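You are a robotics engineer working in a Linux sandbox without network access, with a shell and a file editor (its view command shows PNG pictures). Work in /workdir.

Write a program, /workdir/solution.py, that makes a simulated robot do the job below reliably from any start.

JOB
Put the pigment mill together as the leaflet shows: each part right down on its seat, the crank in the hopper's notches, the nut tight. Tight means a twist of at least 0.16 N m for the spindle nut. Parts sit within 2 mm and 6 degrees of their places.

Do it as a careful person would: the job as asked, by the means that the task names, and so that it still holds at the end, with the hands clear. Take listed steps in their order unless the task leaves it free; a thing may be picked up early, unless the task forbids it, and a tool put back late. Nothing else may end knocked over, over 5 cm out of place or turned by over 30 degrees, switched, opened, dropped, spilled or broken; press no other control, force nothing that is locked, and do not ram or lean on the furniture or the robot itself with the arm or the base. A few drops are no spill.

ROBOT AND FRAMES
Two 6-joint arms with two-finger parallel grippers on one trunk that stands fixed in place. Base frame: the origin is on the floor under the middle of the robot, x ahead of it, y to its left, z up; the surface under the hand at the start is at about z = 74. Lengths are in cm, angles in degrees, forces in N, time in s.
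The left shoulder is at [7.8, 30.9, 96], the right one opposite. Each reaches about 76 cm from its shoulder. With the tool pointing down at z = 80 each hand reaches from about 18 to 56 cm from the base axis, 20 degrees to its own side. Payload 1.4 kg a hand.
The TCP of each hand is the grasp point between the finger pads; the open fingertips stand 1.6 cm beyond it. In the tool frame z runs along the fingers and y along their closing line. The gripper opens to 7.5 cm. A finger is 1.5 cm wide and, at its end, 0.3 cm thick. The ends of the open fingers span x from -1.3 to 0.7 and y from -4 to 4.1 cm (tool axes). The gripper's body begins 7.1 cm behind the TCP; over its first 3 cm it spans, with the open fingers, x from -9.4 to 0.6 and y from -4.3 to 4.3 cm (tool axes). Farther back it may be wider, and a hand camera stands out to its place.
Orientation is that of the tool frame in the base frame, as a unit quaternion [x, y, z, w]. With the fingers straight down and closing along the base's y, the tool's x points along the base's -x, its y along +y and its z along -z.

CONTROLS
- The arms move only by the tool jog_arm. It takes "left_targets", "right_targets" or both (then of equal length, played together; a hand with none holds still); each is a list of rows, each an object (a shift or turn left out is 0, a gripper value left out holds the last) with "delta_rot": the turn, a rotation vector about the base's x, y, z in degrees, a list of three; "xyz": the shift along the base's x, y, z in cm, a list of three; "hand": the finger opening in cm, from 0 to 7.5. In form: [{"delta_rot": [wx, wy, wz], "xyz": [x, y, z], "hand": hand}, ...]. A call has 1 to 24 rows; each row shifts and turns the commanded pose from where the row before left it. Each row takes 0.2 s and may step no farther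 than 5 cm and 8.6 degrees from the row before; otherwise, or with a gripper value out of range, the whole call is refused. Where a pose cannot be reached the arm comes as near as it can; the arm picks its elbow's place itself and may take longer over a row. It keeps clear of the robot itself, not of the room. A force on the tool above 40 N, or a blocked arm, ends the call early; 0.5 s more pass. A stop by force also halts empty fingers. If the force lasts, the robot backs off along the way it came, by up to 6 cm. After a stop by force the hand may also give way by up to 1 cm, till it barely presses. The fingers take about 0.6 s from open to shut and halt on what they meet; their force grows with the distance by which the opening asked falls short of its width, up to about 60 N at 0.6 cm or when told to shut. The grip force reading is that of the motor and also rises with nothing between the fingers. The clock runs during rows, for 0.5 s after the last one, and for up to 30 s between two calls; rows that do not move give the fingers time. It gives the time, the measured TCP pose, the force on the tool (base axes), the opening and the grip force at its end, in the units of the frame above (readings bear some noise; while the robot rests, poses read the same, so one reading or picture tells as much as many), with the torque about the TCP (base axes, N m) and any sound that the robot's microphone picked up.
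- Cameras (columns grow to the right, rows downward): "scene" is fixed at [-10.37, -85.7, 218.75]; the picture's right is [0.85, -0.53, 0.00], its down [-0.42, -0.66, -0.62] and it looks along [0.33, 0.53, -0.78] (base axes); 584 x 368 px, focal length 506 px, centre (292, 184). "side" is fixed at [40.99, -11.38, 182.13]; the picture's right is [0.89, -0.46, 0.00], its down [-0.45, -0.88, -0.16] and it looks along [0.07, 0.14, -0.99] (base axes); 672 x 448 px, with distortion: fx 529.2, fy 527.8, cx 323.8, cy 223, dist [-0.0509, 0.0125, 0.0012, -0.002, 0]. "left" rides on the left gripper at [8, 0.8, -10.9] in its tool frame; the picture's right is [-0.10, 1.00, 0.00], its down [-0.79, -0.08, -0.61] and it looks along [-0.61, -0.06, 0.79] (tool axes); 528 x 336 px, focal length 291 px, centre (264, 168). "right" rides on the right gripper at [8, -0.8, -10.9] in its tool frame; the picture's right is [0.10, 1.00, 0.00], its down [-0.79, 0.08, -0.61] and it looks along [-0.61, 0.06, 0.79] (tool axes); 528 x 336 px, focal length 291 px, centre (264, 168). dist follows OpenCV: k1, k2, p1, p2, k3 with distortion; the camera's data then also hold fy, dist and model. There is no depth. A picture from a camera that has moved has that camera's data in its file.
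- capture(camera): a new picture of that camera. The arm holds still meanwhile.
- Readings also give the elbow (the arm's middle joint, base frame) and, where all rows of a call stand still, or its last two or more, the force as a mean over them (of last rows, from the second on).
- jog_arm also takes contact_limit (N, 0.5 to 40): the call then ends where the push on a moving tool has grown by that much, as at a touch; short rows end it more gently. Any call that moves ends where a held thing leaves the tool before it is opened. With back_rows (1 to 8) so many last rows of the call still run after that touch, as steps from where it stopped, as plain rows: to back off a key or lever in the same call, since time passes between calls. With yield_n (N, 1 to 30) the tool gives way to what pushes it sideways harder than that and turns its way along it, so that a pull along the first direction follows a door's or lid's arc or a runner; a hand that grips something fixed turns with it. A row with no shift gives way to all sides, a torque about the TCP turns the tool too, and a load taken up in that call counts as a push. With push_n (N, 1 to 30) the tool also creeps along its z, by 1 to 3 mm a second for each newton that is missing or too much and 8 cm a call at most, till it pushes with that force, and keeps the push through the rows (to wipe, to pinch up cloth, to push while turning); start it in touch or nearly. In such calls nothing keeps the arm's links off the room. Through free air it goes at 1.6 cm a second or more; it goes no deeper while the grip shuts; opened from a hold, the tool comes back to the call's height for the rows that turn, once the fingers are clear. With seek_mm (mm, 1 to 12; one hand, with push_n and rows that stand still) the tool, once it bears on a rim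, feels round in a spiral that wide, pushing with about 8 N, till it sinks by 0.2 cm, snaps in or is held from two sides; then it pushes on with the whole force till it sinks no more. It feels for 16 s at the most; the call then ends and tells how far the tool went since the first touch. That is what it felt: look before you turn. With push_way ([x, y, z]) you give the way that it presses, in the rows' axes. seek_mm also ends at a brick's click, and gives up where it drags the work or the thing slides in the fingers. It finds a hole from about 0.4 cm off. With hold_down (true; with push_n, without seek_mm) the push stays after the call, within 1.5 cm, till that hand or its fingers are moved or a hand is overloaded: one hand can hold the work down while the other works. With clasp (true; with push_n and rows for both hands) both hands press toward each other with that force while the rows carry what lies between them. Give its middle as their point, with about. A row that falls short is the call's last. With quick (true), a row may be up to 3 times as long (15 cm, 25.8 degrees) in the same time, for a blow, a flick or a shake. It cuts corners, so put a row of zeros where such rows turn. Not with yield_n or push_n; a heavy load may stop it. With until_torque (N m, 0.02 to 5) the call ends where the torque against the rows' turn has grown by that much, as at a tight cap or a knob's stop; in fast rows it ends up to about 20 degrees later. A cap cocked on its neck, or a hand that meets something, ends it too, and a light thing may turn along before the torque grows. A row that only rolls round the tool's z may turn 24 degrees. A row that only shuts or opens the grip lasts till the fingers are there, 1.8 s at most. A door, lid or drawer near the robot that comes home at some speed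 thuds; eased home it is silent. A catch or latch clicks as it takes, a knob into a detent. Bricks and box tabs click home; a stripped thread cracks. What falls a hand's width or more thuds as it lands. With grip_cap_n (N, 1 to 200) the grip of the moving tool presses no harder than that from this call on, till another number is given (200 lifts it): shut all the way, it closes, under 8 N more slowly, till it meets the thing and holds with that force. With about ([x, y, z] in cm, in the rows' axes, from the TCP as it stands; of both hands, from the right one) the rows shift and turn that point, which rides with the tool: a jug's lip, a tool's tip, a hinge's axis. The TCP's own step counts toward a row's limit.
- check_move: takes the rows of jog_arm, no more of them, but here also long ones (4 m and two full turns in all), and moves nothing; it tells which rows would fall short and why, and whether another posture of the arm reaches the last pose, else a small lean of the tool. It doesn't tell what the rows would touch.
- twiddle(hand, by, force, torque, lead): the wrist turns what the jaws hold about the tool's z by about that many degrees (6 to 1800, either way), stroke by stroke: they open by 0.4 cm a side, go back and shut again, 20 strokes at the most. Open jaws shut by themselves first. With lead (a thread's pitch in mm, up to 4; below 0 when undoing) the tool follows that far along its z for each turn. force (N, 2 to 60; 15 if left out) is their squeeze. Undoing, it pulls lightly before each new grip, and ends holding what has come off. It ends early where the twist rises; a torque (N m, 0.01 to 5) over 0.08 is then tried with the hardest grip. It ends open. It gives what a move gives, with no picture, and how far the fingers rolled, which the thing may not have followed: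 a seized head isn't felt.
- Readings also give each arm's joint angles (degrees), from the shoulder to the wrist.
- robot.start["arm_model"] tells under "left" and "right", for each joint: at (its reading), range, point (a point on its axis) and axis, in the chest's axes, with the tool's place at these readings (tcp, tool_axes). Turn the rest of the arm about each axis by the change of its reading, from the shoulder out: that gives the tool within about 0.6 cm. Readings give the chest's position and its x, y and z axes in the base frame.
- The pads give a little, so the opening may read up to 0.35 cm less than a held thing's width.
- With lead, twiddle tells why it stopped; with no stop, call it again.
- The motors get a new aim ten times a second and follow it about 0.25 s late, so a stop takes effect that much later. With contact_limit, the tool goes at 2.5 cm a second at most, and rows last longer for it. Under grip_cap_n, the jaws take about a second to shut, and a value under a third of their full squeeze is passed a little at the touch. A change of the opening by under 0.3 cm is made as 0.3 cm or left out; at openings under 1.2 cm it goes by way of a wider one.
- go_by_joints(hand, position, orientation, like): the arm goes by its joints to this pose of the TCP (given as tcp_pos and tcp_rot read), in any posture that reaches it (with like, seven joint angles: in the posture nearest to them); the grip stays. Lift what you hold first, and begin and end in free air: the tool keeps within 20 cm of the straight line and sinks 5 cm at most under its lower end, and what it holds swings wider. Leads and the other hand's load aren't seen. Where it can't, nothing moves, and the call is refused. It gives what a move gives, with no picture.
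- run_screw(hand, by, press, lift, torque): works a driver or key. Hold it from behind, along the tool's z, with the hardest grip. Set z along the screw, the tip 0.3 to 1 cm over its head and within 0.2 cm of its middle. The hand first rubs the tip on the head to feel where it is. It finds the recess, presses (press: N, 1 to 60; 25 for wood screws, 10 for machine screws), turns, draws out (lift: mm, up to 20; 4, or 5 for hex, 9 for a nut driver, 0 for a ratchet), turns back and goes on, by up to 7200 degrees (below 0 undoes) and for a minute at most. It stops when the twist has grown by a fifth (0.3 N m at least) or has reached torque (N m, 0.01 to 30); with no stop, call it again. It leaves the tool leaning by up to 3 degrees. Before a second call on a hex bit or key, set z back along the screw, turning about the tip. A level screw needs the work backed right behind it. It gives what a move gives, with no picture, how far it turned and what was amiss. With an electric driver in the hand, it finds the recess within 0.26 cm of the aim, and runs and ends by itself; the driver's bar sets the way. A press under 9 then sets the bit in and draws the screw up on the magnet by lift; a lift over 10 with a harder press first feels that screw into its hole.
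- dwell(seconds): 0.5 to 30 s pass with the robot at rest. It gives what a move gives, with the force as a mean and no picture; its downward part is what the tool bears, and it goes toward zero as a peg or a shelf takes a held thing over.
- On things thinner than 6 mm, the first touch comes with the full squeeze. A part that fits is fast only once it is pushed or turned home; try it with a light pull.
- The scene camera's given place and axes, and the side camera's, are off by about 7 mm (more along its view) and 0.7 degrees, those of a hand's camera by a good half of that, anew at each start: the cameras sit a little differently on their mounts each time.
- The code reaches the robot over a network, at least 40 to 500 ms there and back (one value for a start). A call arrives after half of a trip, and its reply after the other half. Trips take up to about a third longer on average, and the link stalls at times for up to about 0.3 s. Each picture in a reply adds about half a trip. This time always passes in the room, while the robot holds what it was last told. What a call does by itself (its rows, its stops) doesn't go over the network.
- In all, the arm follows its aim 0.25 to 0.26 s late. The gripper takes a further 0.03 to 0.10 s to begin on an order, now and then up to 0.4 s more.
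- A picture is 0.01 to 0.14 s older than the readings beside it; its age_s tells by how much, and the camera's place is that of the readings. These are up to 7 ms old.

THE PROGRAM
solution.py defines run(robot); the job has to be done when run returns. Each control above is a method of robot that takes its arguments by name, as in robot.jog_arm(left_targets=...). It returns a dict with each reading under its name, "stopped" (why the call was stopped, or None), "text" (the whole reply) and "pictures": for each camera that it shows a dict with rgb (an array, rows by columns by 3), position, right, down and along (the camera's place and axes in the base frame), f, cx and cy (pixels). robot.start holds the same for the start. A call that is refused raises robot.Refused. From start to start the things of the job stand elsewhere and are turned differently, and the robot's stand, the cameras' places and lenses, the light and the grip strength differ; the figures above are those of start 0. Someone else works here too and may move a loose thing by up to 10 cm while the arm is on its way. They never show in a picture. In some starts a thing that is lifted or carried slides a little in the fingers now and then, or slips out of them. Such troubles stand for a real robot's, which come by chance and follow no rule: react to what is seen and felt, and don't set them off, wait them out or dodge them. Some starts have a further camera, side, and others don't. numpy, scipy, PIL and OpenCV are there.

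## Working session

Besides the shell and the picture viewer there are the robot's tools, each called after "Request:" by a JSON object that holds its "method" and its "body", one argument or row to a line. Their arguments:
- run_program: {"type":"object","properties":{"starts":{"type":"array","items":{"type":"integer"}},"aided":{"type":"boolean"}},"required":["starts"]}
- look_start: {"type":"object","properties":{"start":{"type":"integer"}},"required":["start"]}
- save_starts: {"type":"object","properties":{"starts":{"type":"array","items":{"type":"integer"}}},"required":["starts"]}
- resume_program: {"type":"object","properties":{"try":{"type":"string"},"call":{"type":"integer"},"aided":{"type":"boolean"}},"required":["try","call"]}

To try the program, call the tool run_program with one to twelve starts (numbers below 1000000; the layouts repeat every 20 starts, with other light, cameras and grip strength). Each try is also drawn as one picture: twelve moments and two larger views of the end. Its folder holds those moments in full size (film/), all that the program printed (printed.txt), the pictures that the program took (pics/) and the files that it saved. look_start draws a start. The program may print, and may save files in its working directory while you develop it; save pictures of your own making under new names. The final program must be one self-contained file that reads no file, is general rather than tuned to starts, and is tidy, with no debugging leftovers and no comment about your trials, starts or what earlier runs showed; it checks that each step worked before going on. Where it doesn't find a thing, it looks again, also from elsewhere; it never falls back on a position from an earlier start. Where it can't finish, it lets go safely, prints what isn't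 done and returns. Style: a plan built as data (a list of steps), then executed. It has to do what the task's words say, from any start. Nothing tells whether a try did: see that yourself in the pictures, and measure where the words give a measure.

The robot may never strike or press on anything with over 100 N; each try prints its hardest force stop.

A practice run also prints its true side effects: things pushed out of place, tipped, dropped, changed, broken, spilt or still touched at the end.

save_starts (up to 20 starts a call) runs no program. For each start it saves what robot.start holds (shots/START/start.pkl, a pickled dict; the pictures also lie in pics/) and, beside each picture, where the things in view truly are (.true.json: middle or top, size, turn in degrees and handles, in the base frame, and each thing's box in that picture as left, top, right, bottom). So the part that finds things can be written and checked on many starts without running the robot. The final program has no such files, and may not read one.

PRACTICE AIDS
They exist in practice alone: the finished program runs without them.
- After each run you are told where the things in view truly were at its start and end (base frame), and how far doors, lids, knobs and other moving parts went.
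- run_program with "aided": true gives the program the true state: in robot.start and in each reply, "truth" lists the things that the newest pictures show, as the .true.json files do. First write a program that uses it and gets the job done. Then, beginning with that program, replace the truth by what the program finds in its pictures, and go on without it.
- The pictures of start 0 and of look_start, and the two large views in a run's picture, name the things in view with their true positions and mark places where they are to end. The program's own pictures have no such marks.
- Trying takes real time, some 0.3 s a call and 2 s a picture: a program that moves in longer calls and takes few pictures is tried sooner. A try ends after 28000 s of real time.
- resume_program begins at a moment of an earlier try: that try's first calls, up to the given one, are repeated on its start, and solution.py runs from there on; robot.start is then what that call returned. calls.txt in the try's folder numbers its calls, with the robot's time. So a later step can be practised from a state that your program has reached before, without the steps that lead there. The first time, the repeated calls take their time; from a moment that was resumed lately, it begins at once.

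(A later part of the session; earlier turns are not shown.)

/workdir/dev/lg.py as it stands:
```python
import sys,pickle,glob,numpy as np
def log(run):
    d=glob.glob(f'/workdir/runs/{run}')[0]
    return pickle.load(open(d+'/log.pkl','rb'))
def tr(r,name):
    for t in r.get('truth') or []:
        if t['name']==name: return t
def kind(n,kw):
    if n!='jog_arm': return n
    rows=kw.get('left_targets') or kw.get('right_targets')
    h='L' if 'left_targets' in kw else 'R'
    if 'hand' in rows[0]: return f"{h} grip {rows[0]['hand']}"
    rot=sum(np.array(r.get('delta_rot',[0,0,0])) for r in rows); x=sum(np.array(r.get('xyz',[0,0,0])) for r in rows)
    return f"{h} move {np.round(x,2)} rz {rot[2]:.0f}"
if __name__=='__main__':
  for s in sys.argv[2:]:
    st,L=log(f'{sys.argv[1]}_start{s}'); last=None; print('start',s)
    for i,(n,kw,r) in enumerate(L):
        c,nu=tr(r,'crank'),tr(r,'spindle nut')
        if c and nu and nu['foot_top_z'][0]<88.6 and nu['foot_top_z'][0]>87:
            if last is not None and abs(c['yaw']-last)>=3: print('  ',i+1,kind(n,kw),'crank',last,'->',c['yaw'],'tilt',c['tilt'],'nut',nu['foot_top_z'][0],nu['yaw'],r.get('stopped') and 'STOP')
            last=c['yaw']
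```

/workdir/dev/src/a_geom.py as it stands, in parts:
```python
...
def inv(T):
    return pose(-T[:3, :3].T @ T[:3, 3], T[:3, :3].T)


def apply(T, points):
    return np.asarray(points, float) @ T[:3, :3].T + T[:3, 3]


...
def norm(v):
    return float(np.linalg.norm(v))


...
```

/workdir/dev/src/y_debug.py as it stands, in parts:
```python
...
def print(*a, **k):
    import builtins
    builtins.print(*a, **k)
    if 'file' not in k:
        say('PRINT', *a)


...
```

View /workdir/z.png

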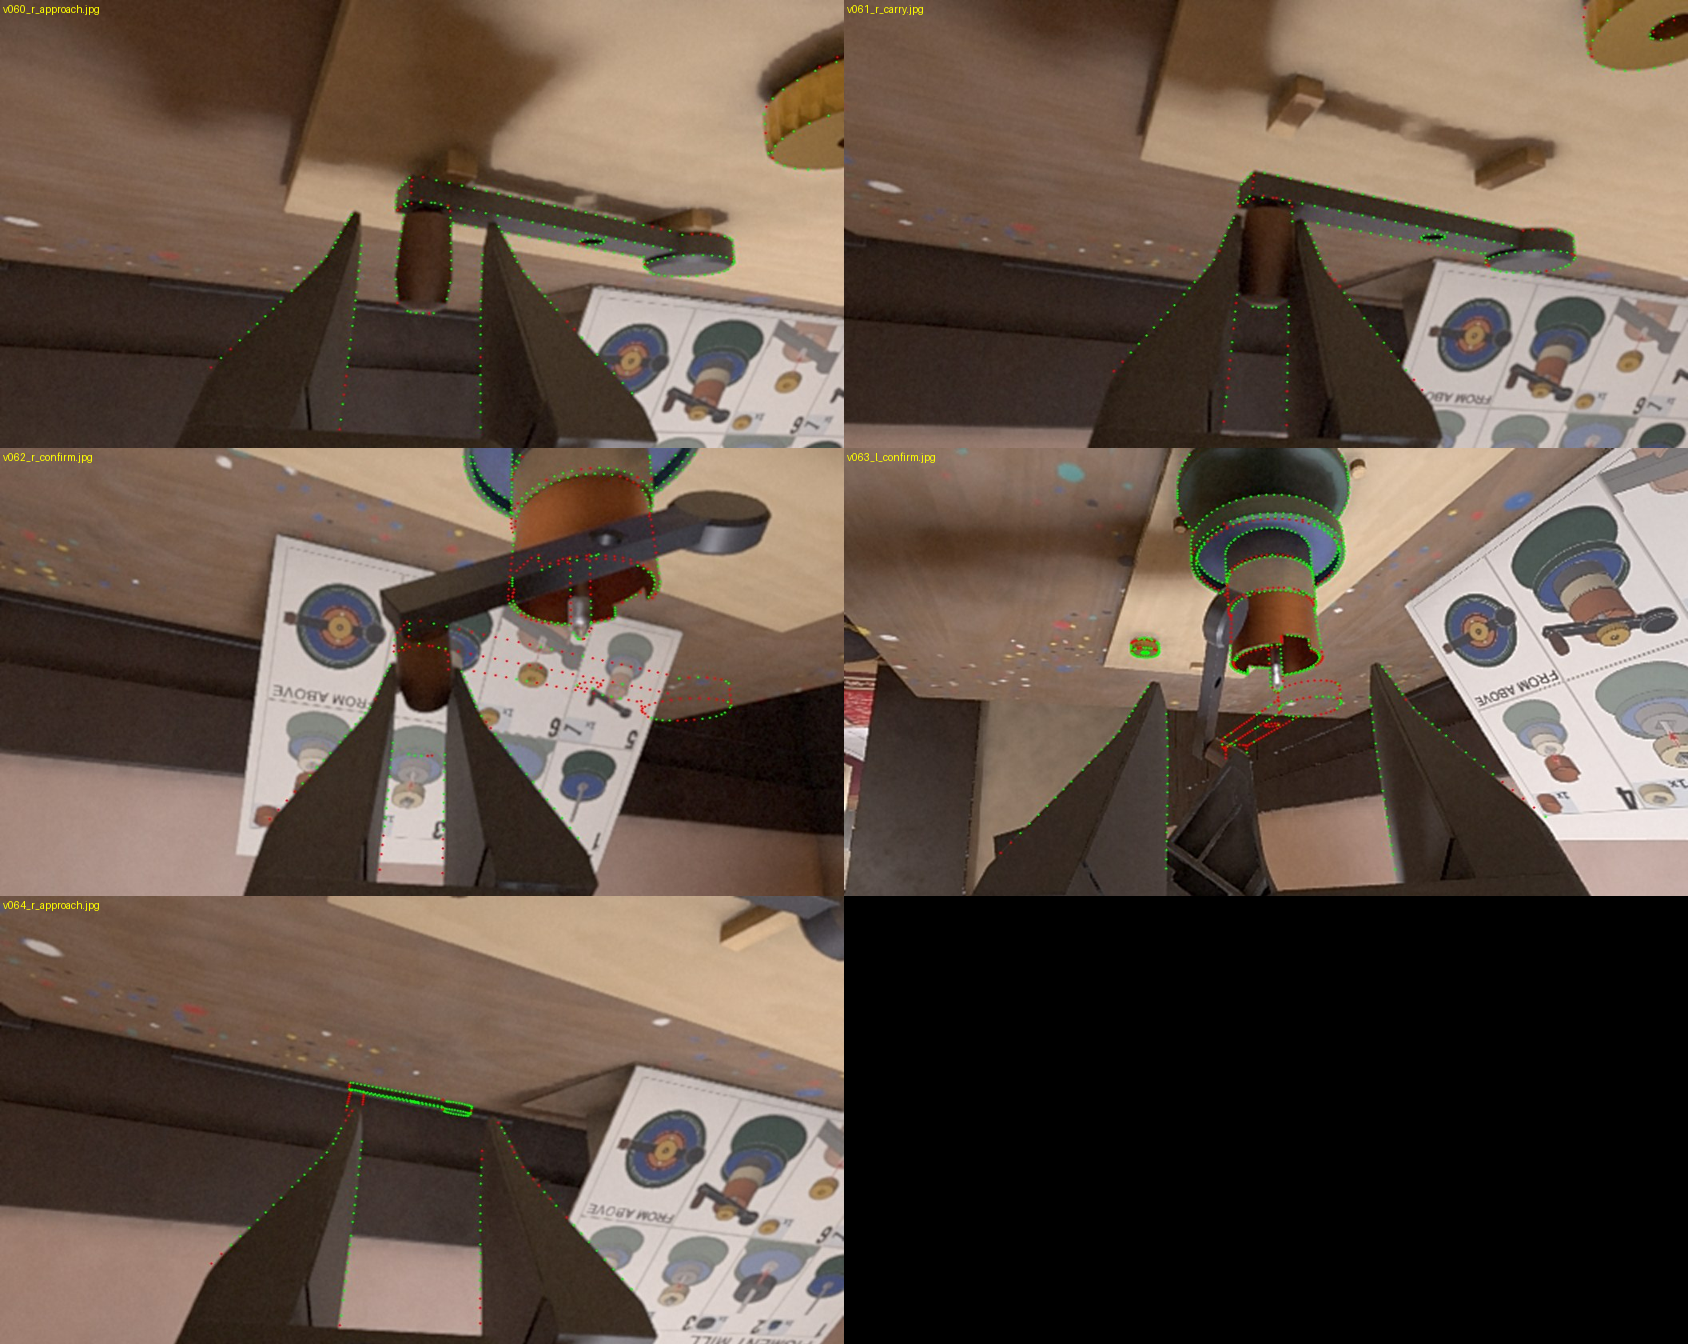

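```bash
cd /workdir/dev; cat > slips.py <<'E'
import sys,glob,os; sys.path.insert(0,'/workdir/dev')
from lg import *
from scipy.spatial.transform import Rotation as Ro
names=['bedstone','runner stone','copper hopper','crank','spindle nut']
for pat in sys.argv[1:]:
  for d in sorted(glob.glob(f'/workdir/runs/{pat}*'),key=lambda d:(d.split('_start')[0],int(d.split('start')[1]))):
    if not os.path.exists(d+'/log.pkl'): continue
    st,L=log(os.path.basename(d)); print(os.path.basename(d))
    held=None; last=None; prev={}
    for i,(n,kw,r) in enumerate(L):
        if n!='jog_arm': continue
        h='left' if 'left_targets' in kw else 'right'
        rows=kw[h+'_targets']
        cur={t['name']:t for t in r.get('truth') or []}
        if 'hand' in rows[0]:
            if rows[0]['hand']==0:
                c=[(np.linalg.norm(np.array(cur[x]['centre'])-r[h+'_tcp_pos'])-(5 if x=='crank' else 0),x) for x in names if x in cur and cur[x]['centre'][2]<80]
                held=(h,min(c)[1]) if c and min(c)[0]<4 else None; last=None
            elif held and held[0]==h: held=None
        if held and held[0]==h and held[1] in cur:
            t=cur[held[1]]; R=Ro.from_quat(r[h+'_tcp_rot'])
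            rel=R.inv().apply(np.array(t['centre'])-r[h+'_tcp_pos'])
            if last is not None and (np.linalg.norm(rel-last[0])>0.45 or abs(t['tilt']-last[1])>4 or r.get('stopped')):
                print('   ',i+1,r['time_s'],held[1],kind(n,kw),'drel',(rel-last[0]).round(2),'tilt',last[1],'->',t['tilt'],'z',t['foot_top_z'],t['centre'][:2],'w',r[h+'_grip_width'],(r.get('stopped') or '')[:60])
            last=(rel,t['tilt'])
            if r.get('stopped'): held=None
E
python3 slips.py 012 013 014
```

```text
013_start8
013_start9
    25 46.7 bedstone L move [-0.41  0.15 13.13] rz -0 drel [ 0.49 -0.08  0.53] tilt 0 -> 3 z [90.2, 92.6] [51.7, 14.9] w 5.4 
    26 48.9 bedstone L move [ 3.440e+00 -1.704e+01 -1.000e-02] rz -22 drel [ 0.34  0.42 -0.12] tilt 3 -> 3 z [90.5, 92.9] [55.4, -1.6] w 5.4 
    88 120.7 runner stone R move [ 2.62 16.47 -0.63] rz 54 drel [ 0.58 -0.18 -0.38] tilt 2 -> 1 z [91.0, 94.0] [53.4, -2.5] w 5.51 
    139 181.2 copper hopper L move [  1.49 -28.08   0.08] rz -62 drel [ 0.84  0.78 -0.19] tilt 0 -> 0 z [91.2, 94.7] [54.6, -1.9] w 5.69 
    211 258.8 crank R move [-5.18 26.84 -0.16] rz -2 drel [ 0.51 -0.34  0.24] tilt 1 -> 4 z [90.7, 95.3] [53.7, -2.4] w 1.66 
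    265 318.3 spindle nut R move [ 3.09 27.14 -0.37] rz 30 drel [ 0.28 -0.41 -0.02] tilt 0 -> 0 z [91.2, 92.7] [54.3, -2.0] w 3.1 
    297 351.9 spindle nut R move [-0.45  0.57  0.1 ] rz -40 drel [-0.56 -0.18  0.68] tilt 0 -> 0 z [88.5, 90.0] [54.5, -2.0] w 3.1 
013_start10
    161 173.9 copper hopper L move [  1.48 -27.11   0.08] rz -59 drel [ 0.6   0.25 -0.01] tilt 2 -> 1 z [91.2, 94.7] [54.4, -1.6] w 5.56 
013_start11
    85 97.8 runner stone R move [ 2.58 16.43  0.16] rz 57 drel [ 0.52 -0.31 -0.07] tilt 1 -> 2 z [91.2, 94.5] [54.4, -2.6] w 5.49 
013_start12
013_start13
    114 119.2 runner stone R move [-6.78 13.59 -0.42] rz 54 drel [ 0.38 -0.04 -0.33] tilt 1 -> 1 z [91.2, 94.3] [54.0, -2.2] w 5.5 
    173 170.4 copper hopper L move [  1.27 -27.68  -0.26] rz -60 drel [ 0.62  0.05 -0.26] tilt 1 -> 0 z [91.4, 94.9] [54.4, -2.1] w 5.67 
    296 270.9 spindle nut R move [-0.29  0.16  0.04] rz -40 drel [-0.47 -0.12  0.42] tilt 0 -> 0 z [88.5, 90.0] [54.4, -2.0] w 3.1 
013_start14
    261 297.5 crank R move [-0.   -0.   -1.17] rz -0 drel [ 0.08 -0.07 -0.69] tilt 2 -> 6 z [88.2, 93.6] [54.6, -2.6] w 1.68 
013_start15
    142 176.2 copper hopper L move [  1.44 -27.5   -0.28] rz -61 drel [ 0.48  0.21 -0.08] tilt 1 -> 0 z [91.4, 94.9] [54.4, -1.5] w 5.65 
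013_start16
    113 118.8 runner stone R move [-0.13 -0.05  3.07] rz 0 drel [ 1.89 -0.2   2.18] tilt 0 -> 0 z [75.3, 78.3] [52.0, -18.4] w 4.83 
    115 119.6 runner stone R move [-0.12 -0.04 13.03] rz 0 drel [0.03 0.38 0.23] tilt 0 -> 0 z [75.3, 78.3] [52.2, -18.2] w 0.0 stopped in row 1 (right hand): the held thing left the tool;
    135 144.9 runner stone R move [ 2.38 15.76 -0.66] rz 48 drel [-0.58  0.31  0.23] tilt 0 -> 0 z [91.3, 94.4] [54.5, -2.4] w 5.38 
    189 193.6 copper hopper L move [  1.38 -26.83  -0.11] rz -63 drel [-0.26 -0.03  0.38] tilt 0 -> 1 z [91.4, 94.9] [54.4, -1.6] w 5.65 
013_start17
    159 209.3 copper hopper L move [  1.75 -26.83  -0.62] rz -60 drel [ 0.13 -0.53 -0.09] tilt 0 -> 0 z [91.2, 94.6] [54.1, -1.8] w 5.66 
    199 251.3 copper hopper L move [ 0.14 -0.09 -0.18] rz -0 drel [ 0.1  -0.03 -0.13] tilt 2 -> 8 z [84.3, 88.8] [54.7, -2.7] w 5.66 
    200 252.4 copper hopper L move [ 0.18 -0.11 -0.34] rz -0 drel [-0.03  0.06 -0.17] tilt 8 -> 14 z [83.8, 89.1] [54.9, -2.8] w 5.64 
    204 256.4 copper hopper L move [-0.72  0.32  0.18] rz -0 drel [-0.31 -0.01  0.08] tilt 15 -> 9 z [83.9, 88.5] [54.1, -1.8] w 5.66 
    208 260.5 copper hopper L move [0.44 0.2  0.04] rz 1 drel [0.06 0.11 0.14] tilt 9 -> 1 z [85.6, 89.1] [54.5, -2.3] w 5.64 
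    300 372.4 spindle nut R move [ 2.55 26.15 -0.23] rz 30 drel [-0.01  0.46  0.18] tilt 1 -> 1 z [91.3, 92.9] [54.4, -2.3] w 3.1 
013_start18
    173 170.9 copper hopper L move [ -2.01 -21.88  -0.22] rz -59 drel [ 0.57 -0.13 -0.24] tilt 1 -> 0 z [91.6, 95.0] [54.6, -2.1] w 5.67 
    255 235.2 crank R move [-5.06 26.32 -0.36] rz 0 drel [ 0.04  0.5  -0.06] tilt 1 -> 1 z [91.1, 95.4] [53.8, -2.4] w 1.68 
    308 278.4 spindle nut R move [ 2.85 26.74 -0.31] rz 32 drel [0.06 0.57 0.16] tilt 0 -> 0 z [91.4, 92.9] [54.1, -1.7] w 3.1 
013_start19
    86 136.4 runner stone R move [ 2.23 16.34 -0.24] rz 55 drel [ 0.39 -0.1  -0.43] tilt 0 -> 1 z [91.2, 94.3] [54.4, -2.2] w 5.51 
    146 216.3 copper hopper L move [  1.62 -27.4   -0.14] rz -58 drel [ 0.7   0.25 -0.3 ] tilt 0 -> 0 z [91.2, 94.6] [54.0, -1.6] w 5.61 
    211 298.9 crank R move [-5.04 26.67 -0.48] rz -1 drel [ 0.45 -0.35  0.05] tilt 4 -> 2 z [90.5, 94.9] [54.0, -2.7] w 1.68 
    302 413.4 spindle nut R move [-0.06  0.26  0.34] rz -40 drel [-0.29 -0.39  0.44] tilt 0 -> 0 z [88.5, 90.0] [54.5, -2.0] w 3.1 
014_start0
    94 101.8 runner stone R move [ 2.38 16.5   0.08] rz -36 drel [ 0.58 -0.04  0.29] tilt 0 -> 3 z [91.0, 94.3] [54.2, -1.4] w 5.39 
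014_start1
    94 102.1 runner stone R move [ 1.43 17.37 -0.12] rz -35 drel [ 0.05 -0.71  0.38] tilt 0 -> 0 z [91.2, 94.2] [53.6, -1.4] w 5.43 
    210 205.5 crank R move [-5.44 27.29 -0.45] rz -2 drel [ 0.38 -0.9   0.06] tilt 0 -> 1 z [90.9, 95.2] [54.1, -2.5] w 1.65 
    270 257.9 spindle nut R move [ 2.5  27.95 -0.2 ] rz 10 drel [ 0.32 -0.84 -0.13] tilt 0 -> 0 z [91.3, 92.9] [54.1, -1.7] w 3.02 
    287 271.6 spindle nut R move [-0.48  0.32  0.  ] rz -30 drel [-0.46 -0.33  0.39] tilt 0 -> 0 z [88.5, 90.0] [54.4, -2.0] w 3.02 
014_start2
    93 122.9 runner stone R move [ 1.84 17.32 -0.18] rz -35 drel [ 0.09 -0.73  0.26] tilt 1 -> 0 z [91.2, 94.2] [53.9, -1.7] w 5.43 
    168 205.3 copper hopper L move [ 1.080e+00 -2.763e+01 -2.000e-02] rz -59 drel [ 0.26  0.41 -0.14] tilt 0 -> 2 z [91.2, 94.8] [54.1, -1.8] w 5.66 
    224 266.1 crank R move [-4.93 27.03 -0.43] rz 1 drel [ 0.12 -0.61  0.09] tilt 1 -> 1 z [91.2, 95.5] [54.1, -2.4] w 1.67 
    285 332.3 spindle nut R move [ 2.77 27.34 -0.34] rz 9 drel [ 0.13 -0.62 -0.03] tilt 1 -> 0 z [91.3, 92.8] [54.4, -1.8] w 3.04 
    312 358.9 spindle nut R move [-0.27  0.4  -0.06] rz -31 drel [-0.48 -0.15  0.18] tilt 0 -> 0 z [88.5, 90.0] [54.4, -2.0] w 3.04 
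014_start3
    25 47.8 bedstone L move [  2.31 -16.67  -0.54] rz -21 drel [-0.01 -0.5   0.24] tilt 0 -> 0 z [91.5, 93.5] [54.0, -2.3] w 5.47 
    102 126.2 runner stone R move [-0.41 -0.06 13.7 ] rz -0 drel [ 8.59 -0.3  10.68] tilt 1 -> 0 z [75.3, 78.3] [51.9, -19.0] w 0.0 stopped in row 7 (right hand): the held thing left the tool;
    184 224.3 copper hopper L move [  2.   -27.04  -0.4 ] rz -62 drel [-0.14 -0.84  0.37] tilt 0 -> 0 z [91.1, 94.6] [54.2, -2.1] w 5.64 
014_start9
    25 53.3 bedstone L move [  2.87 -17.44   0.07] rz -21 drel [ 0.43  0.43 -0.16] tilt 0 -> 0 z [91.3, 93.3] [54.9, -1.8] w 5.51 
    89 126.1 runner stone R move [ 2.1  16.93 -0.06] rz -36 drel [ 0.09 -0.39  0.53] tilt 1 -> 1 z [90.9, 94.1] [54.0, -1.6] w 5.36 
    149 197.5 copper hopper L move [  1.34 -28.19   0.11] rz -58 drel [ 0.71  0.8  -0.16] tilt 0 -> 0 z [91.3, 94.7] [54.3, -2.1] w 5.65 
    200 257.3 crank R move [-5.28 26.8  -0.33] rz 1 drel [ 0.37 -0.37  0.16] tilt 4 -> 6 z [90.2, 95.4] [54.2, -2.7] w 1.66 
    261 327.7 spindle nut R move [ 2.6  27.33 -0.15] rz 10 drel [ 0.33 -0.35  0.27] tilt 1 -> 0 z [91.1, 92.6] [54.5, -1.7] w 3.02 
    292 360.1 spindle nut R move [-0.34  0.34 -0.04] rz -30 drel [-0.38  0.03  0.45] tilt 0 -> 0 z [88.5, 90.0] [54.5, -2.0] w 3.02 
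014_start10
    22 41.6 bedstone L move [  2.99 -17.14  -0.21] rz -20 drel [0.45 0.12 0.29] tilt 1 -> 0 z [90.7, 92.8] [54.4, -1.7] w 5.44 
    140 151.5 copper hopper L move [  1.5  -27.53  -0.05] rz -59 drel [0.46 0.39 0.16] tilt 0 -> 1 z [91.1, 94.6] [54.4, -1.8] w 5.55 
    213 217.2 crank R move [-5.05 26.96 -0.56] rz 0 drel [ 3.87 -0.75  1.24] tilt 1 -> 57 z [84.1, 94.9] [52.0, -3.6] w 1.69 
    219 225.5 crank R move [ -0.1    0.03 -14.99] rz 1 drel [-1.24  0.85 -1.36] tilt 56 -> 57 z [75.1, 81.5] [57.6, -29.0] w 1.66 
    225 230.4 crank R move [ 0.06 -0.01 -0.42] rz 0 drel [-0.14 -0.    0.  ] tilt 60 -> 67 z [75.1, 79.8] [58.3, -29.2] w 1.68 
    226 231.2 crank R move [ 0.14 -0.02 -0.31] rz 0 drel [-0.14  0.07 -0.09] tilt 67 -> 74 z [75.1, 79.5] [58.5, -29.1] w 1.69 
    227 232.1 crank R move [ 0.17 -0.03 -0.3 ] rz 0 drel [-0.04  0.04 -0.19] tilt 74 -> 84 z [75.2, 78.9] [58.6, -29.1] w 1.69 
014_start11
    85 101.0 runner stone R move [ 2.35 16.8  -0.02] rz -35 drel [ 0.26 -0.69  0.21] tilt 0 -> 1 z [91.0, 94.1] [54.6, -2.2] w 5.42 
    213 223.7 crank R move [-5.05 26.94 -0.32] rz -1 drel [ 0.42 -0.84  0.01] tilt 0 -> 2 z [90.7, 95.1] [54.3, -2.9] w 1.67 
    258 267.9 spindle nut R move [ 2.59 27.35 -0.18] rz 9 drel [ 0.15 -0.62 -0.08] tilt 1 -> 1 z [91.1, 92.7] [54.3, -2.0] w 3.04 
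    273 280.8 spindle nut R move [-0.08  0.4   0.01] rz -31 drel [-0.47 -0.33  0.2 ] tilt 0 -> 0 z [88.5, 90.0] [54.5, -2.0] w 3.04 
014_start12
    87 105.2 runner stone R move [ 2.14 17.23 -0.03] rz -35 drel [ 0.38 -0.15  0.29] tilt 0 -> 0 z [91.0, 94.0] [53.9, -1.4] w 5.42 
    260 276.9 spindle nut R move [ 0.02 -0.   12.99] rz -0 drel [ 8.04  1.75 10.76] tilt 0 -> 0 z [75.3, 76.8] [52.3, -27.4] w 0.0 stopped in row 7 (right hand): the held thing left the tool;
014_start13
    25 41.1 bedstone L move [-0.04  0.02  3.4 ] rz 0 drel [ 2.16 -0.26  2.14] tilt 0 -> 0 z [75.3, 77.3] [56.0, 8.5] w 5.63 
    27 42.2 bedstone L move [-0.12  0.05 13.54] rz 0 drel [ 0.37 -0.13  0.31] tilt 0 -> 0 z [75.3, 77.3] [56.0, 8.5] w 0.0 stopped in row 1 (left hand): the held thing left the tool; 
    45 62.0 bedstone L move [-0.05  0.02  3.21] rz -0 drel [0.41 0.07 0.28] tilt 0 -> 3 z [77.3, 79.7] [55.9, 8.5] w 5.46 
    47 65.2 bedstone L move [-0.18  0.09 13.74] rz -0 drel [ 9.65 -1.43 12.76] tilt 3 -> 0 z [75.3, 77.3] [57.5, 7.1] w 0.0 stopped in row 8 (left hand): the held thing left the tool; 
    199 202.1 copper hopper L move [  1.29 -27.72  -0.37] rz -58 drel [ 0.62  0.13 -0.37] tilt 2 -> 0 z [91.1, 94.6] [54.0, -1.9] w 5.58 
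    274 264.6 crank R move [-5.3  27.12 -0.46] rz 0 drel [ 0.26 -0.43  0.07] tilt 1 -> 2 z [90.8, 95.2] [53.9, -2.6] w 1.68 
    338 319.4 spindle nut R move [ 2.87 27.54 -0.33] rz 10 drel [ 0.23 -0.38  0.09] tilt 1 -> 1 z [90.9, 92.5] [54.3, -1.6] w 3.02 
    363 339.1 spindle nut R move [-0.43  0.4  -0.04] rz -30 drel [-0.39 -0.14  0.3 ] tilt 0 -> 0 z [88.5, 90.0] [54.5, -2.0] w 3.02 
014_start16
    95 105.5 runner stone R move [ 2.72 16.12 -0.46] rz -35 drel [ 0.09  0.68 -0.4 ] tilt 0 -> 5 z [91.1, 94.6] [54.1, -1.9] w 5.42 
    202 203.1 crank R move [-7.000e-02  1.000e-02  1.257e+01] rz -0 drel [ 6.63 -1.8   7.84] tilt 0 -> 0 z [76.1, 80.1] [59.6, -30.6] w 0.0 stopped in row 5 (right hand): the held thing left the tool;
    225 231.7 crank R move [-6.65 26.65 -0.16] rz -16 drel [-0.42  1.22 -0.41] tilt 1 -> 2 z [90.7, 95.0] [54.0, -2.3] w 1.66 
    289 289.2 spindle nut R move [ 2.66 25.52 -0.35] rz 9 drel [-0.04  1.17  0.25] tilt 1 -> 1 z [91.1, 92.7] [54.5, -2.0] w 3.04 
    322 314.9 spindle nut R move [-0.06  0.25  0.4 ] rz -30 drel [ 0.58 -0.22 -0.08] tilt 0 -> 0 z [88.5, 90.0] [54.4, -2.0] w 3.04 
014_start18
    161 159.9 copper hopper L move [  1.88 -27.73  -0.14] rz -61 drel [ 0.42  0.17 -0.11] tilt 0 -> 1 z [91.2, 94.7] [54.6, -2.0] w 5.65 
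    219 210.3 crank R move [-5.75 26.38 -0.38] rz -3 drel [0.01 0.64 0.07] tilt 1 -> 1 z [91.1, 95.4] [53.8, -2.1] w 1.68 
    293 272.7 spindle nut R move [ 2.89 26.77 -0.39] rz 9 drel [0.17 0.39 0.24] tilt 1 -> 0 z [91.2, 92.8] [54.1, -1.7] w 3.04 
014_start19
    95 145.7 runner stone R move [ 1.9  17.47  0.02] rz -37 drel [ 0.31 -0.34  0.29] tilt 1 -> 1 z [91.2, 94.2] [53.4, -1.4] w 5.41 
    151 223.3 copper hopper L move [  1.22 -27.51  -0.26] rz -60 drel [ 0.67  0.27 -0.27] tilt 0 -> 1 z [91.0, 94.4] [54.2, -1.9] w 5.68 
    215 306.7 crank R move [-5.27 27.12 -0.25] rz -0 drel [ 0.43 -0.39  0.15] tilt 5 -> 9 z [90.3, 95.7] [53.9, -2.5] w 1.68 
    218 310.7 crank R move [ 0.31  0.23 -1.24] rz 0 drel [ 0.11 -0.01  0.04] tilt 9 -> 4 z [88.5, 92.9] [53.4, -2.9] w 1.68 
    316 435.1 spindle nut R move [-0.27  0.25  0.12] rz -31 drel [-0.26 -0.21  0.36] tilt 0 -> 0 z [88.5, 90.0] [54.5, -2.0] w 3.04 
```

```bash
cd /workdir/dev; python3 - <<'E'
from lg import *
for run in ['013_start8','013_start15','014_start12']:
    st,L=log(run); print(run); out=[]
    first=None
    for i,(n,kw,r) in enumerate(L):
        nu=tr(r,'spindle nut')
        if n=='jog_arm' and nu and 'right_targets' in kw and 87<nu['foot_top_z'][0]<88.7:
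            out.append((i+1,kind(n,kw),nu['foot_top_z'][0],nu['yaw'],tr(r,'crank') and tr(r,'crank')['yaw'],r['right_wrist_torque'],r['right_finger_force'],bool(r['stopped'])))
    for o in out[-30:-2]: print('  ',o)
E
grep -h "Trying\|SOUND" /workdir/runs/014_*/dbg.txt | cut -c1-200; grep -B12 -A12 "nut is not in" /workdir/runs/014_start16/dbg.txt | cut -c1-200
```

```text
013_start8
   (543, 'R grip 0.0', 87.8, 39.0, -47.0, [0.04, 0.04, 0.05], 25.4, False)
   (544, 'R move [-0.56  0.84 -0.41] rz -74', 87.8, -32.0, -47.0, [0.08, 0.04, 0.2], 25.5, False)
   (545, 'R grip 4.4', 87.8, -33.0, -47.0, [-0.03, 0.0, 0.02], 0.1, False)
   (546, 'R move [ 0.23 -0.63 -0.2 ] rz 75', 87.8, -33.0, -46.0, [0.01, -0.03, -0.06], 0.0, False)
   (548, 'R move [-0.34 -0.27  0.03] rz 2', 87.8, -33.0, -46.0, [0.02, -0.05, -0.05], 0.1, False)
   (549, 'R move [ 0.5  -0.01  0.3 ] rz -1', 87.8, -33.0, -46.0, [0.03, -0.01, 0.03], 0.1, False)
   (550, 'R move [ 0.2  -0.02  0.03] rz -1', 87.8, -33.0, -46.0, [-0.02, 0.03, 0.04], 0.1, False)
   (551, 'R grip 0.0', 87.8, -33.0, -46.0, [-0.06, 0.0, 0.07], 19.9, False)
   (552, 'R move [-0.66  0.89 -0.51] rz -74', 87.8, -38.0, -46.0, [0.01, -0.05, -0.11], 20.2, True)
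   (553, 'R grip 4.4', 87.8, -38.0, -46.0, [0.02, -0.02, -0.06], 0.0, False)
   (554, 'R move [ 0.13 -0.03  0.19] rz -17', 87.8, -38.0, -47.0, [-0.04, 0.05, 0.05], 0.0, False)
   (556, 'R move [-0.37 -0.14  0.09] rz -1', 87.8, -38.0, -47.0, [0.01, -0.02, 0.06], 0.1, False)
   (557, 'R grip 0.0', 87.8, -38.0, -47.0, [0.08, -0.02, 0.07], 25.2, False)
   (558, 'R move [ 0.23  0.01 -0.01] rz -2', 87.8, -38.0, -47.0, [-0.04, 0.09, 0.18], 25.0, False)
   (559, 'R move [0.05 0.05 0.04] rz -1', 87.8, -38.0, -47.0, [-0.02, 0.07, 0.19], 25.0, False)
   (560, 'R move [-0.04  0.    0.04] rz -2', 87.8, -38.0, -47.0, [-0.04, 0.08, 0.19], 24.5, False)
   (561, 'R move [-0.03  0.05 -0.03] rz -2', 87.8, -38.0, -47.0, [-0.03, 0.09, 0.19], 23.7, False)
   (562, 'R move [-0.02  0.02 -0.05] rz -2', 87.8, -39.0, -47.0, [0.02, 0.14, 0.27], 23.9, False)
   (563, 'R move [-0.03 -0.02 -0.04] rz -2', 87.8, -40.0, -47.0, [0.02, 0.15, 0.27], 23.3, False)
   (564, 'R move [ 0.01  0.08 -0.02] rz -1', 87.8, -41.0, -47.0, [0.06, 0.15, 0.32], 23.8, False)
   (565, 'R move [-0.03  0.05 -0.02] rz -1', 87.8, -42.0, -47.0, [0.04, 0.0, 0.3], 23.1, False)
   (566, 'R move [-0.02  0.01 -0.01] rz -1', 87.8, -43.0, -47.0, [0.0, 0.05, 0.31], 23.5, False)
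   (567, 'R move [-0.06  0.11 -0.  ] rz -2', 87.8, -45.0, -47.0, [0.1, 0.02, 0.34], 22.7, False)
   (568, 'R move [-0.07 -0.02 -0.03] rz -2', 87.8, -46.0, -47.0, [0.13, 0.06, 0.36], 23.3, False)
   (569, 'R move [ 0.01  0.01 -0.01] rz 3', 87.8, -47.0, -47.0, [0.01, 0.0, 0.0], 23.2, False)
   (570, 'R grip 4.449999999999999', 87.8, -47.0, -47.0, [0.04, 0.05, -0.05], 0.0, False)
   (571, 'R move [-3.65 -1.87  3.91] rz -1', 87.8, -47.0, -47.0, [0.01, -0.06, 0.01], 0.0, False)
   (576, 'R move [-2.89 -8.98  0.54] rz 31', 87.8, -47.0, -47.0, [-0.02, -0.07, -0.02], 0.0, False)
013_start15
   (538, 'R grip 0.0', 87.8, -46.0, -82.0, [-0.09, 0.07, 0.02], 20.5, False)
   (539, 'R move [-0.3   0.81 -0.39] rz -74', 87.8, -48.0, -82.0, [0.02, -0.12, -0.26], 21.5, True)
   (540, 'R grip 4.4', 87.8, -48.0, -82.0, [0.01, 0.02, 0.02], 0.0, False)
   (541, 'R move [ 0.06 -0.14  0.09] rz -14', 87.8, -48.0, -82.0, [-0.01, 0.01, 0.06], 0.1, False)
   (543, 'R move [-0.46 -0.07  0.1 ] rz -2', 87.8, -48.0, -82.0, [0.05, -0.07, 0.05], 0.1, False)
   (544, 'R move [-0.21  0.07 -0.04] rz 1', 87.8, -48.0, -82.0, [0.04, -0.02, -0.06], 0.0, False)
   (545, 'R grip 0.0', 87.8, -48.0, -82.0, [0.08, -0.04, 0.01], 21.2, False)
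   (546, 'R move [ 0.24 -0.07  0.07] rz -3', 87.8, -49.0, -82.0, [-0.06, 0.05, 0.27], 20.9, False)
   (547, 'R move [-0.01  0.01 -0.  ] rz -1', 87.8, -49.0, -82.0, [-0.03, 0.03, 0.24], 20.7, False)
   (548, 'R move [-0.04  0.07  0.  ] rz -1', 87.8, -49.0, -82.0, [0.0, 0.11, 0.25], 21.1, False)
   (549, 'R move [-0.02  0.04  0.  ] rz -2', 87.8, -49.0, -82.0, [0.02, 0.1, 0.23], 21.1, False)
   (550, 'R move [-0.04 -0.05 -0.06] rz -2', 87.8, -49.0, -82.0, [0.01, -0.01, 0.21], 20.6, False)
   (551, 'R move [-0.03 -0.01 -0.07] rz -2', 87.8, -49.0, -82.0, [0.05, -0.02, 0.17], 20.3, False)
   (552, 'R move [-0.01  0.02 -0.01] rz -2', 87.8, -49.0, -82.0, [0.02, -0.01, 0.18], 19.3, False)
   (553, 'R move [-0.02  0.05  0.  ] rz -2', 87.8, -49.0, -82.0, [0.03, -0.05, 0.12], 21.5, False)
   (554, 'R move [-0.02  0.06  0.  ] rz -2', 87.8, -49.0, -82.0, [0.01, -0.03, 0.15], 20.4, False)
   (555, 'R move [-0.09  0.05  0.  ] rz -2', 87.8, -49.0, -82.0, [0.1, 0.06, 0.23], 20.3, False)
   (556, 'R move [-0.15 -0.07 -0.06] rz -2', 87.8, -49.0, -82.0, [0.04, -0.01, 0.25], 20.0, False)
   (557, 'R move [-0.03 -0.01 -0.1 ] rz -2', 87.8, -50.0, -82.0, [0.09, -0.03, 0.29], 20.2, False)
   (558, 'R move [-0.03  0.08  0.  ] rz -2', 87.8, -52.0, -82.0, [0.11, 0.01, 0.27], 20.0, False)
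   (559, 'R move [-0.02  0.01 -0.07] rz -2', 87.8, -53.0, -82.0, [0.15, 0.03, 0.31], 19.5, False)
   (560, 'R move [0.03 0.04 0.1 ] rz -2', 87.8, -54.0, -82.0, [0.17, 0.08, 0.3], 20.5, False)
   (561, 'R move [-0.06 -0.01 -0.11] rz -2', 87.8, -55.0, -82.0, [0.24, 0.06, 0.35], 20.2, False)
   (562, 'R move [-0.02  0.07  0.02] rz -2', 87.8, -57.0, -83.0, [0.17, 0.0, 0.36], 20.1, False)
   (563, 'R move [0.19 0.11 0.36] rz 3', 87.8, -57.0, -83.0, [-0.04, 0.01, -0.08], 20.2, False)
   (564, 'R grip 4.449999999999999', 87.8, -57.0, -83.0, [-0.03, 0.02, -0.03], 0.1, False)
   (565, 'R move [-3.75 -1.21  4.01] rz -1', 87.8, -57.0, -83.0, [0.0, -0.02, 0.03], 0.0, False)
   (570, 'R move [-2.3  -9.85  0.33] rz 42', 87.8, -57.0, -83.0, [0.0, -0.06, -0.03], 0.0, False)
014_start12
   (542, 'R move [ 0.17 -0.02  0.15] rz -1', 87.8, -29.0, -90.0, [0.01, -0.03, 0.01], 0.0, False)
   (543, 'R grip 0.0', 87.8, -29.0, -90.0, [-0.01, 0.01, 0.03], 16.1, False)
   (544, 'R move [-0.09  0.87  0.03] rz -74', 87.8, -67.0, -90.0, [0.02, 0.11, -0.21], 16.6, True)
   (545, 'R grip 4.4', 87.8, -67.0, -90.0, [0.01, 0.0, -0.02], 0.1, False)
   (546, 'R move [-0.44 -0.49 -0.26] rz 42', 87.8, -67.0, -90.0, [0.04, -0.05, -0.04], 0.0, False)
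   (548, 'R move [ 0.39 -0.17  0.1 ] rz -2', 87.8, -67.0, -90.0, [-0.01, 0.06, 0.04], 0.0, False)
   (549, 'R move [ 0.16 -0.17 -0.13] rz -2', 87.8, -67.0, -90.0, [-0.01, 0.04, 0.04], 0.0, False)
   (550, 'R move [-0.18 -0.01  0.31] rz 0', 87.8, -67.0, -90.0, [0.02, -0.08, 0.05], 0.0, False)
   (551, 'R grip 0.0', 87.8, -67.0, -90.0, [0.02, -0.03, 0.03], 26.6, False)
   (552, 'R move [ 0.15  0.17 -0.09] rz -2', 87.8, -67.0, -90.0, [-0.03, -0.01, 0.23], 25.8, False)
   (553, 'R move [-0.04  0.   -0.05] rz -2', 87.8, -67.0, -90.0, [-0.07, -0.07, 0.21], 26.3, False)
   (554, 'R move [0.06 0.05 0.  ] rz -2', 87.8, -67.0, -90.0, [-0.08, -0.02, 0.12], 27.4, False)
   (555, 'R move [-0.01  0.02  0.06] rz -2', 87.8, -67.0, -90.0, [-0.1, -0.03, 0.1], 26.2, False)
   (556, 'R move [-0.    0.07 -0.  ] rz -2', 87.8, -67.0, -90.0, [-0.11, -0.07, 0.09], 26.3, False)
   (557, 'R move [ 0.07 -0.01  0.04] rz -2', 87.8, -68.0, -90.0, [0.01, 0.01, 0.31], 27.5, False)
   (558, 'R move [-0.06  0.04 -0.03] rz -1', 87.8, -69.0, -90.0, [-0.05, 0.07, 0.32], 27.4, False)
   (559, 'R move [-0.01  0.06  0.01] rz -1', 87.8, -70.0, -90.0, [0.02, 0.03, 0.31], 27.8, False)
   (560, 'R move [-0.01  0.05 -0.04] rz -2', 87.8, -71.0, -90.0, [-0.02, 0.05, 0.33], 27.7, False)
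   (561, 'R move [-0.    0.01  0.  ] rz -2', 87.8, -72.0, -91.0, [-0.02, 0.08, 0.36], 27.9, False)
   (562, 'R move [0.01 0.07 0.02] rz -2', 87.8, -74.0, -91.0, [0.06, 0.07, 0.34], 27.8, False)
   (563, 'R move [-0.    0.03  0.01] rz -2', 87.8, -75.0, -91.0, [0.12, 0.01, 0.36], 27.1, False)
   (564, 'R move [-0.03 -0.02 -0.03] rz -2', 87.8, -77.0, -91.0, [0.05, -0.09, 0.33], 27.8, False)
   (565, 'R move [-0.12 -0.06 -0.1 ] rz -1', 87.8, -78.0, -91.0, [0.12, 0.05, 0.38], 27.3, False)
   (566, 'R move [-0.1   0.04 -0.01] rz -2', 87.8, -79.0, -91.0, [0.19, 0.07, 0.45], 27.8, False)
   (567, 'R move [0.15 0.1  0.09] rz 3', 87.8, -79.0, -91.0, [-0.05, 0.22, 0.02], 27.6, False)
   (568, 'R grip 4.449999999999999', 87.8, -79.0, -91.0, [-0.01, 0.09, -0.04], 0.0, False)
   (569, 'R move [-3.66 -1.78  4.02] rz -1', 87.8, -79.0, -91.0, [0.07, -0.01, 0.02], 0.1, False)
   (573, 'R move [-3.01 -9.41  0.24] rz 34', 87.8, -79.0, -91.0, [0.03, -0.05, -0.04], 0.0, False)
[ 216  218.1] PRINT Trying again: lost sight of the crank.
[ 239  245.6] PRINT Trying again: no way to grip the crank.
[ 239  245.6] PRINT Trying again: no way to grip the crank.
[ 239  245.6] PRINT Trying again: no way to grip the crank.
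[ 239  245.6] PRINT Trying again: no way to grip the crank.
[ 260  276.9] PRINT Trying again: the right hand was stopped: stopped in row 7 (right hand): the held thing left the tool; the commanded pose is now the measured one.
[  27   42.2] PRINT Trying again: the left hand was stopped: stopped in row 1 (left hand): the held thing left the tool; the commanded pose is now the measured one.
[  47   65.2] PRINT Trying again: the left hand was stopped: stopped in row 8 (left hand): the held thing left the tool; the commanded pose is now the measured one.
[ 202  203.1] PRINT Trying again: the right hand was stopped: stopped in row 5 (right hand): the held thing left the tool; the commanded pose is now the measured one.
[ 401  433.4] PRINT Trying again: the spindle nut is not in the right hand.
[ 102  126.2] PRINT Trying again: the right hand was stopped: stopped in row 7 (right hand): the held thing left the tool; the commanded pose is now the measured one.
[ 350  356.7]     swing hd -7.0 z 13.206 F [-6.5 -3.7  0.4] T [0.05 0.04 0.12] w 3.07 17.2 {'cran': -88.0, 'spin': 37.0, 'mill': -90.0}
[ 353  360.5] 98 right regrip_nut mill 0.56 Y:runn -86 runn 0.57 copp 0.57 cran 0.57 spin 0.58
[ 359  369.6]     swing hd -7.0 z 13.185 F [-6.5 -4.2 -0.4] T [-0.01  0.    0.09] w 3.13 16.2 {'cran': -88.0, 'spin': -34.0, 'mill': -90.0}
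[ 362  373.8] 99 right regrip_nut mill 0.54 Y:runn -86 runn 0.58 copp 0.57 cran 0.54 spin 0.58
[ 368  382.9]     swing hd -6.9 z 13.155 F [-7.4 -4.9  0.6] T [0.   0.06 0.08] w 3.11 16.5 {'cran': -88.0, 'spin': -108.0, 'mill': -90.0}
[ 371  386.9] 100 right regrip_nut mill 0.54 Y:runn -86 runn 0.54 copp 0.56 cran 0.56 spin 0.52
[ 377  396.9]     swing hd -9.1 z 13.136 F [-8.7 -5.8 -0.8] T [-0.05 -0.05  0.1 ] w 3.04 16.1 {'cran': -88.0, 'spin': -177.0, 'mill': -90.0}
[ 380  400.7] 101 right regrip_nut mill 0.56 Y:runn -87 runn 0.58 copp 0.58 cran 0.60 spin 0.52
[ 386  409.7]     swing hd -7.3 z 13.121 F [-6.4 -4.   1.6] T [-0.05 -0.01  0.05] w 3.15 16.4 {'cran': -88.0, 'spin': 111.0, 'mill': -90.0}
[ 389  413.7] 102 right regrip_nut mill 0.55 Y:runn -87 runn 0.57 copp 0.58 cran 0.60 spin 0.53
[ 394  422.3]     swing hd -6.7 z 13.095 F [-7.2 -4.9  2.6] T [-0.06  0.04  0.1 ] w 3.07 16.8 {'cran': -88.0, 'spin': 38.0, 'mill': -90.0}
[ 397  426.2] 103 right regrip_nut mill 0.54 Y:runn -87 runn 0.58 copp 0.58 cran 0.55 spin 0.61
[ 401  433.4] PRINT Trying again: the spindle nut is not in the right hand.
[ 406  440.7] 104 left watch mill 0.70 beds 0.53 runn 0.69 copp 0.68 cran 0.72 spin 0.59
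[ 407  440.7] 105 right confirm mill 0.65 runn 0.64 copp 0.64 cran 0.70 Y:spin -13 spin 0.64
[ 408  440.7] 106 left confirm mill 0.70 beds 0.50 runn 0.68 copp 0.69 cran 0.71 Y:spin -13 spin 0.59
[ 412  447.5] 107 right regrip_nut mill 0.58 Y:runn -86 runn 0.57 copp 0.56 cran 0.57 spin 0.51
[ 417  456.0]     swing hd -7.0 z 13.062 F [-6.2 -4.1  2.5] T [-0.01  0.04  0.08] w 3.04 16.2 {'cran': -88.0, 'spin': 5.0, 'mill': -90.0}
[ 420  460.1] 108 right regrip_nut mill 0.56 Y:runn -86 runn 0.56 copp 0.57 cran 0.58 spin 0.54
[ 425  468.5]     swing hd -7.0 z 13.05 F [-6.  -5.1  0.1] T [0.   0.03 0.08] w 3.15 16.0 {'cran': -88.0, 'spin': -67.0, 'mill': -90.0}
[ 428  472.5] 109 right regrip_nut mill 0.56 Y:runn -86 runn 0.58 copp 0.57 cran 0.56 spin 0.58
[ 433  480.8]     swing hd -7.0 z 13.026 F [-7.8 -4.8  0.1] T [-0.01  0.07  0.04] w 3.09 16.6 {'cran': -88.0, 'spin': -142.0, 'mill': -90.0}
[ 436  484.7] 110 right regrip_nut mill 0.55 Y:runn -86 runn 0.55 copp 0.56 cran 0.58 spin 0.52
[ 441  493.1]     swing hd -7.4 z 13.009 F [-5.4 -5.5  1. ] T [-0.07  0.07  0.06] w 3.15 16.7 {'cran': -88.0, 'spin': 145.0, 'mill': -90.0}
[ 444  497.1] 111 right regrip_nut mill 0.55 Y:runn -86 runn 0.58 copp 0.59 cran 0.55 spin 0.59
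```

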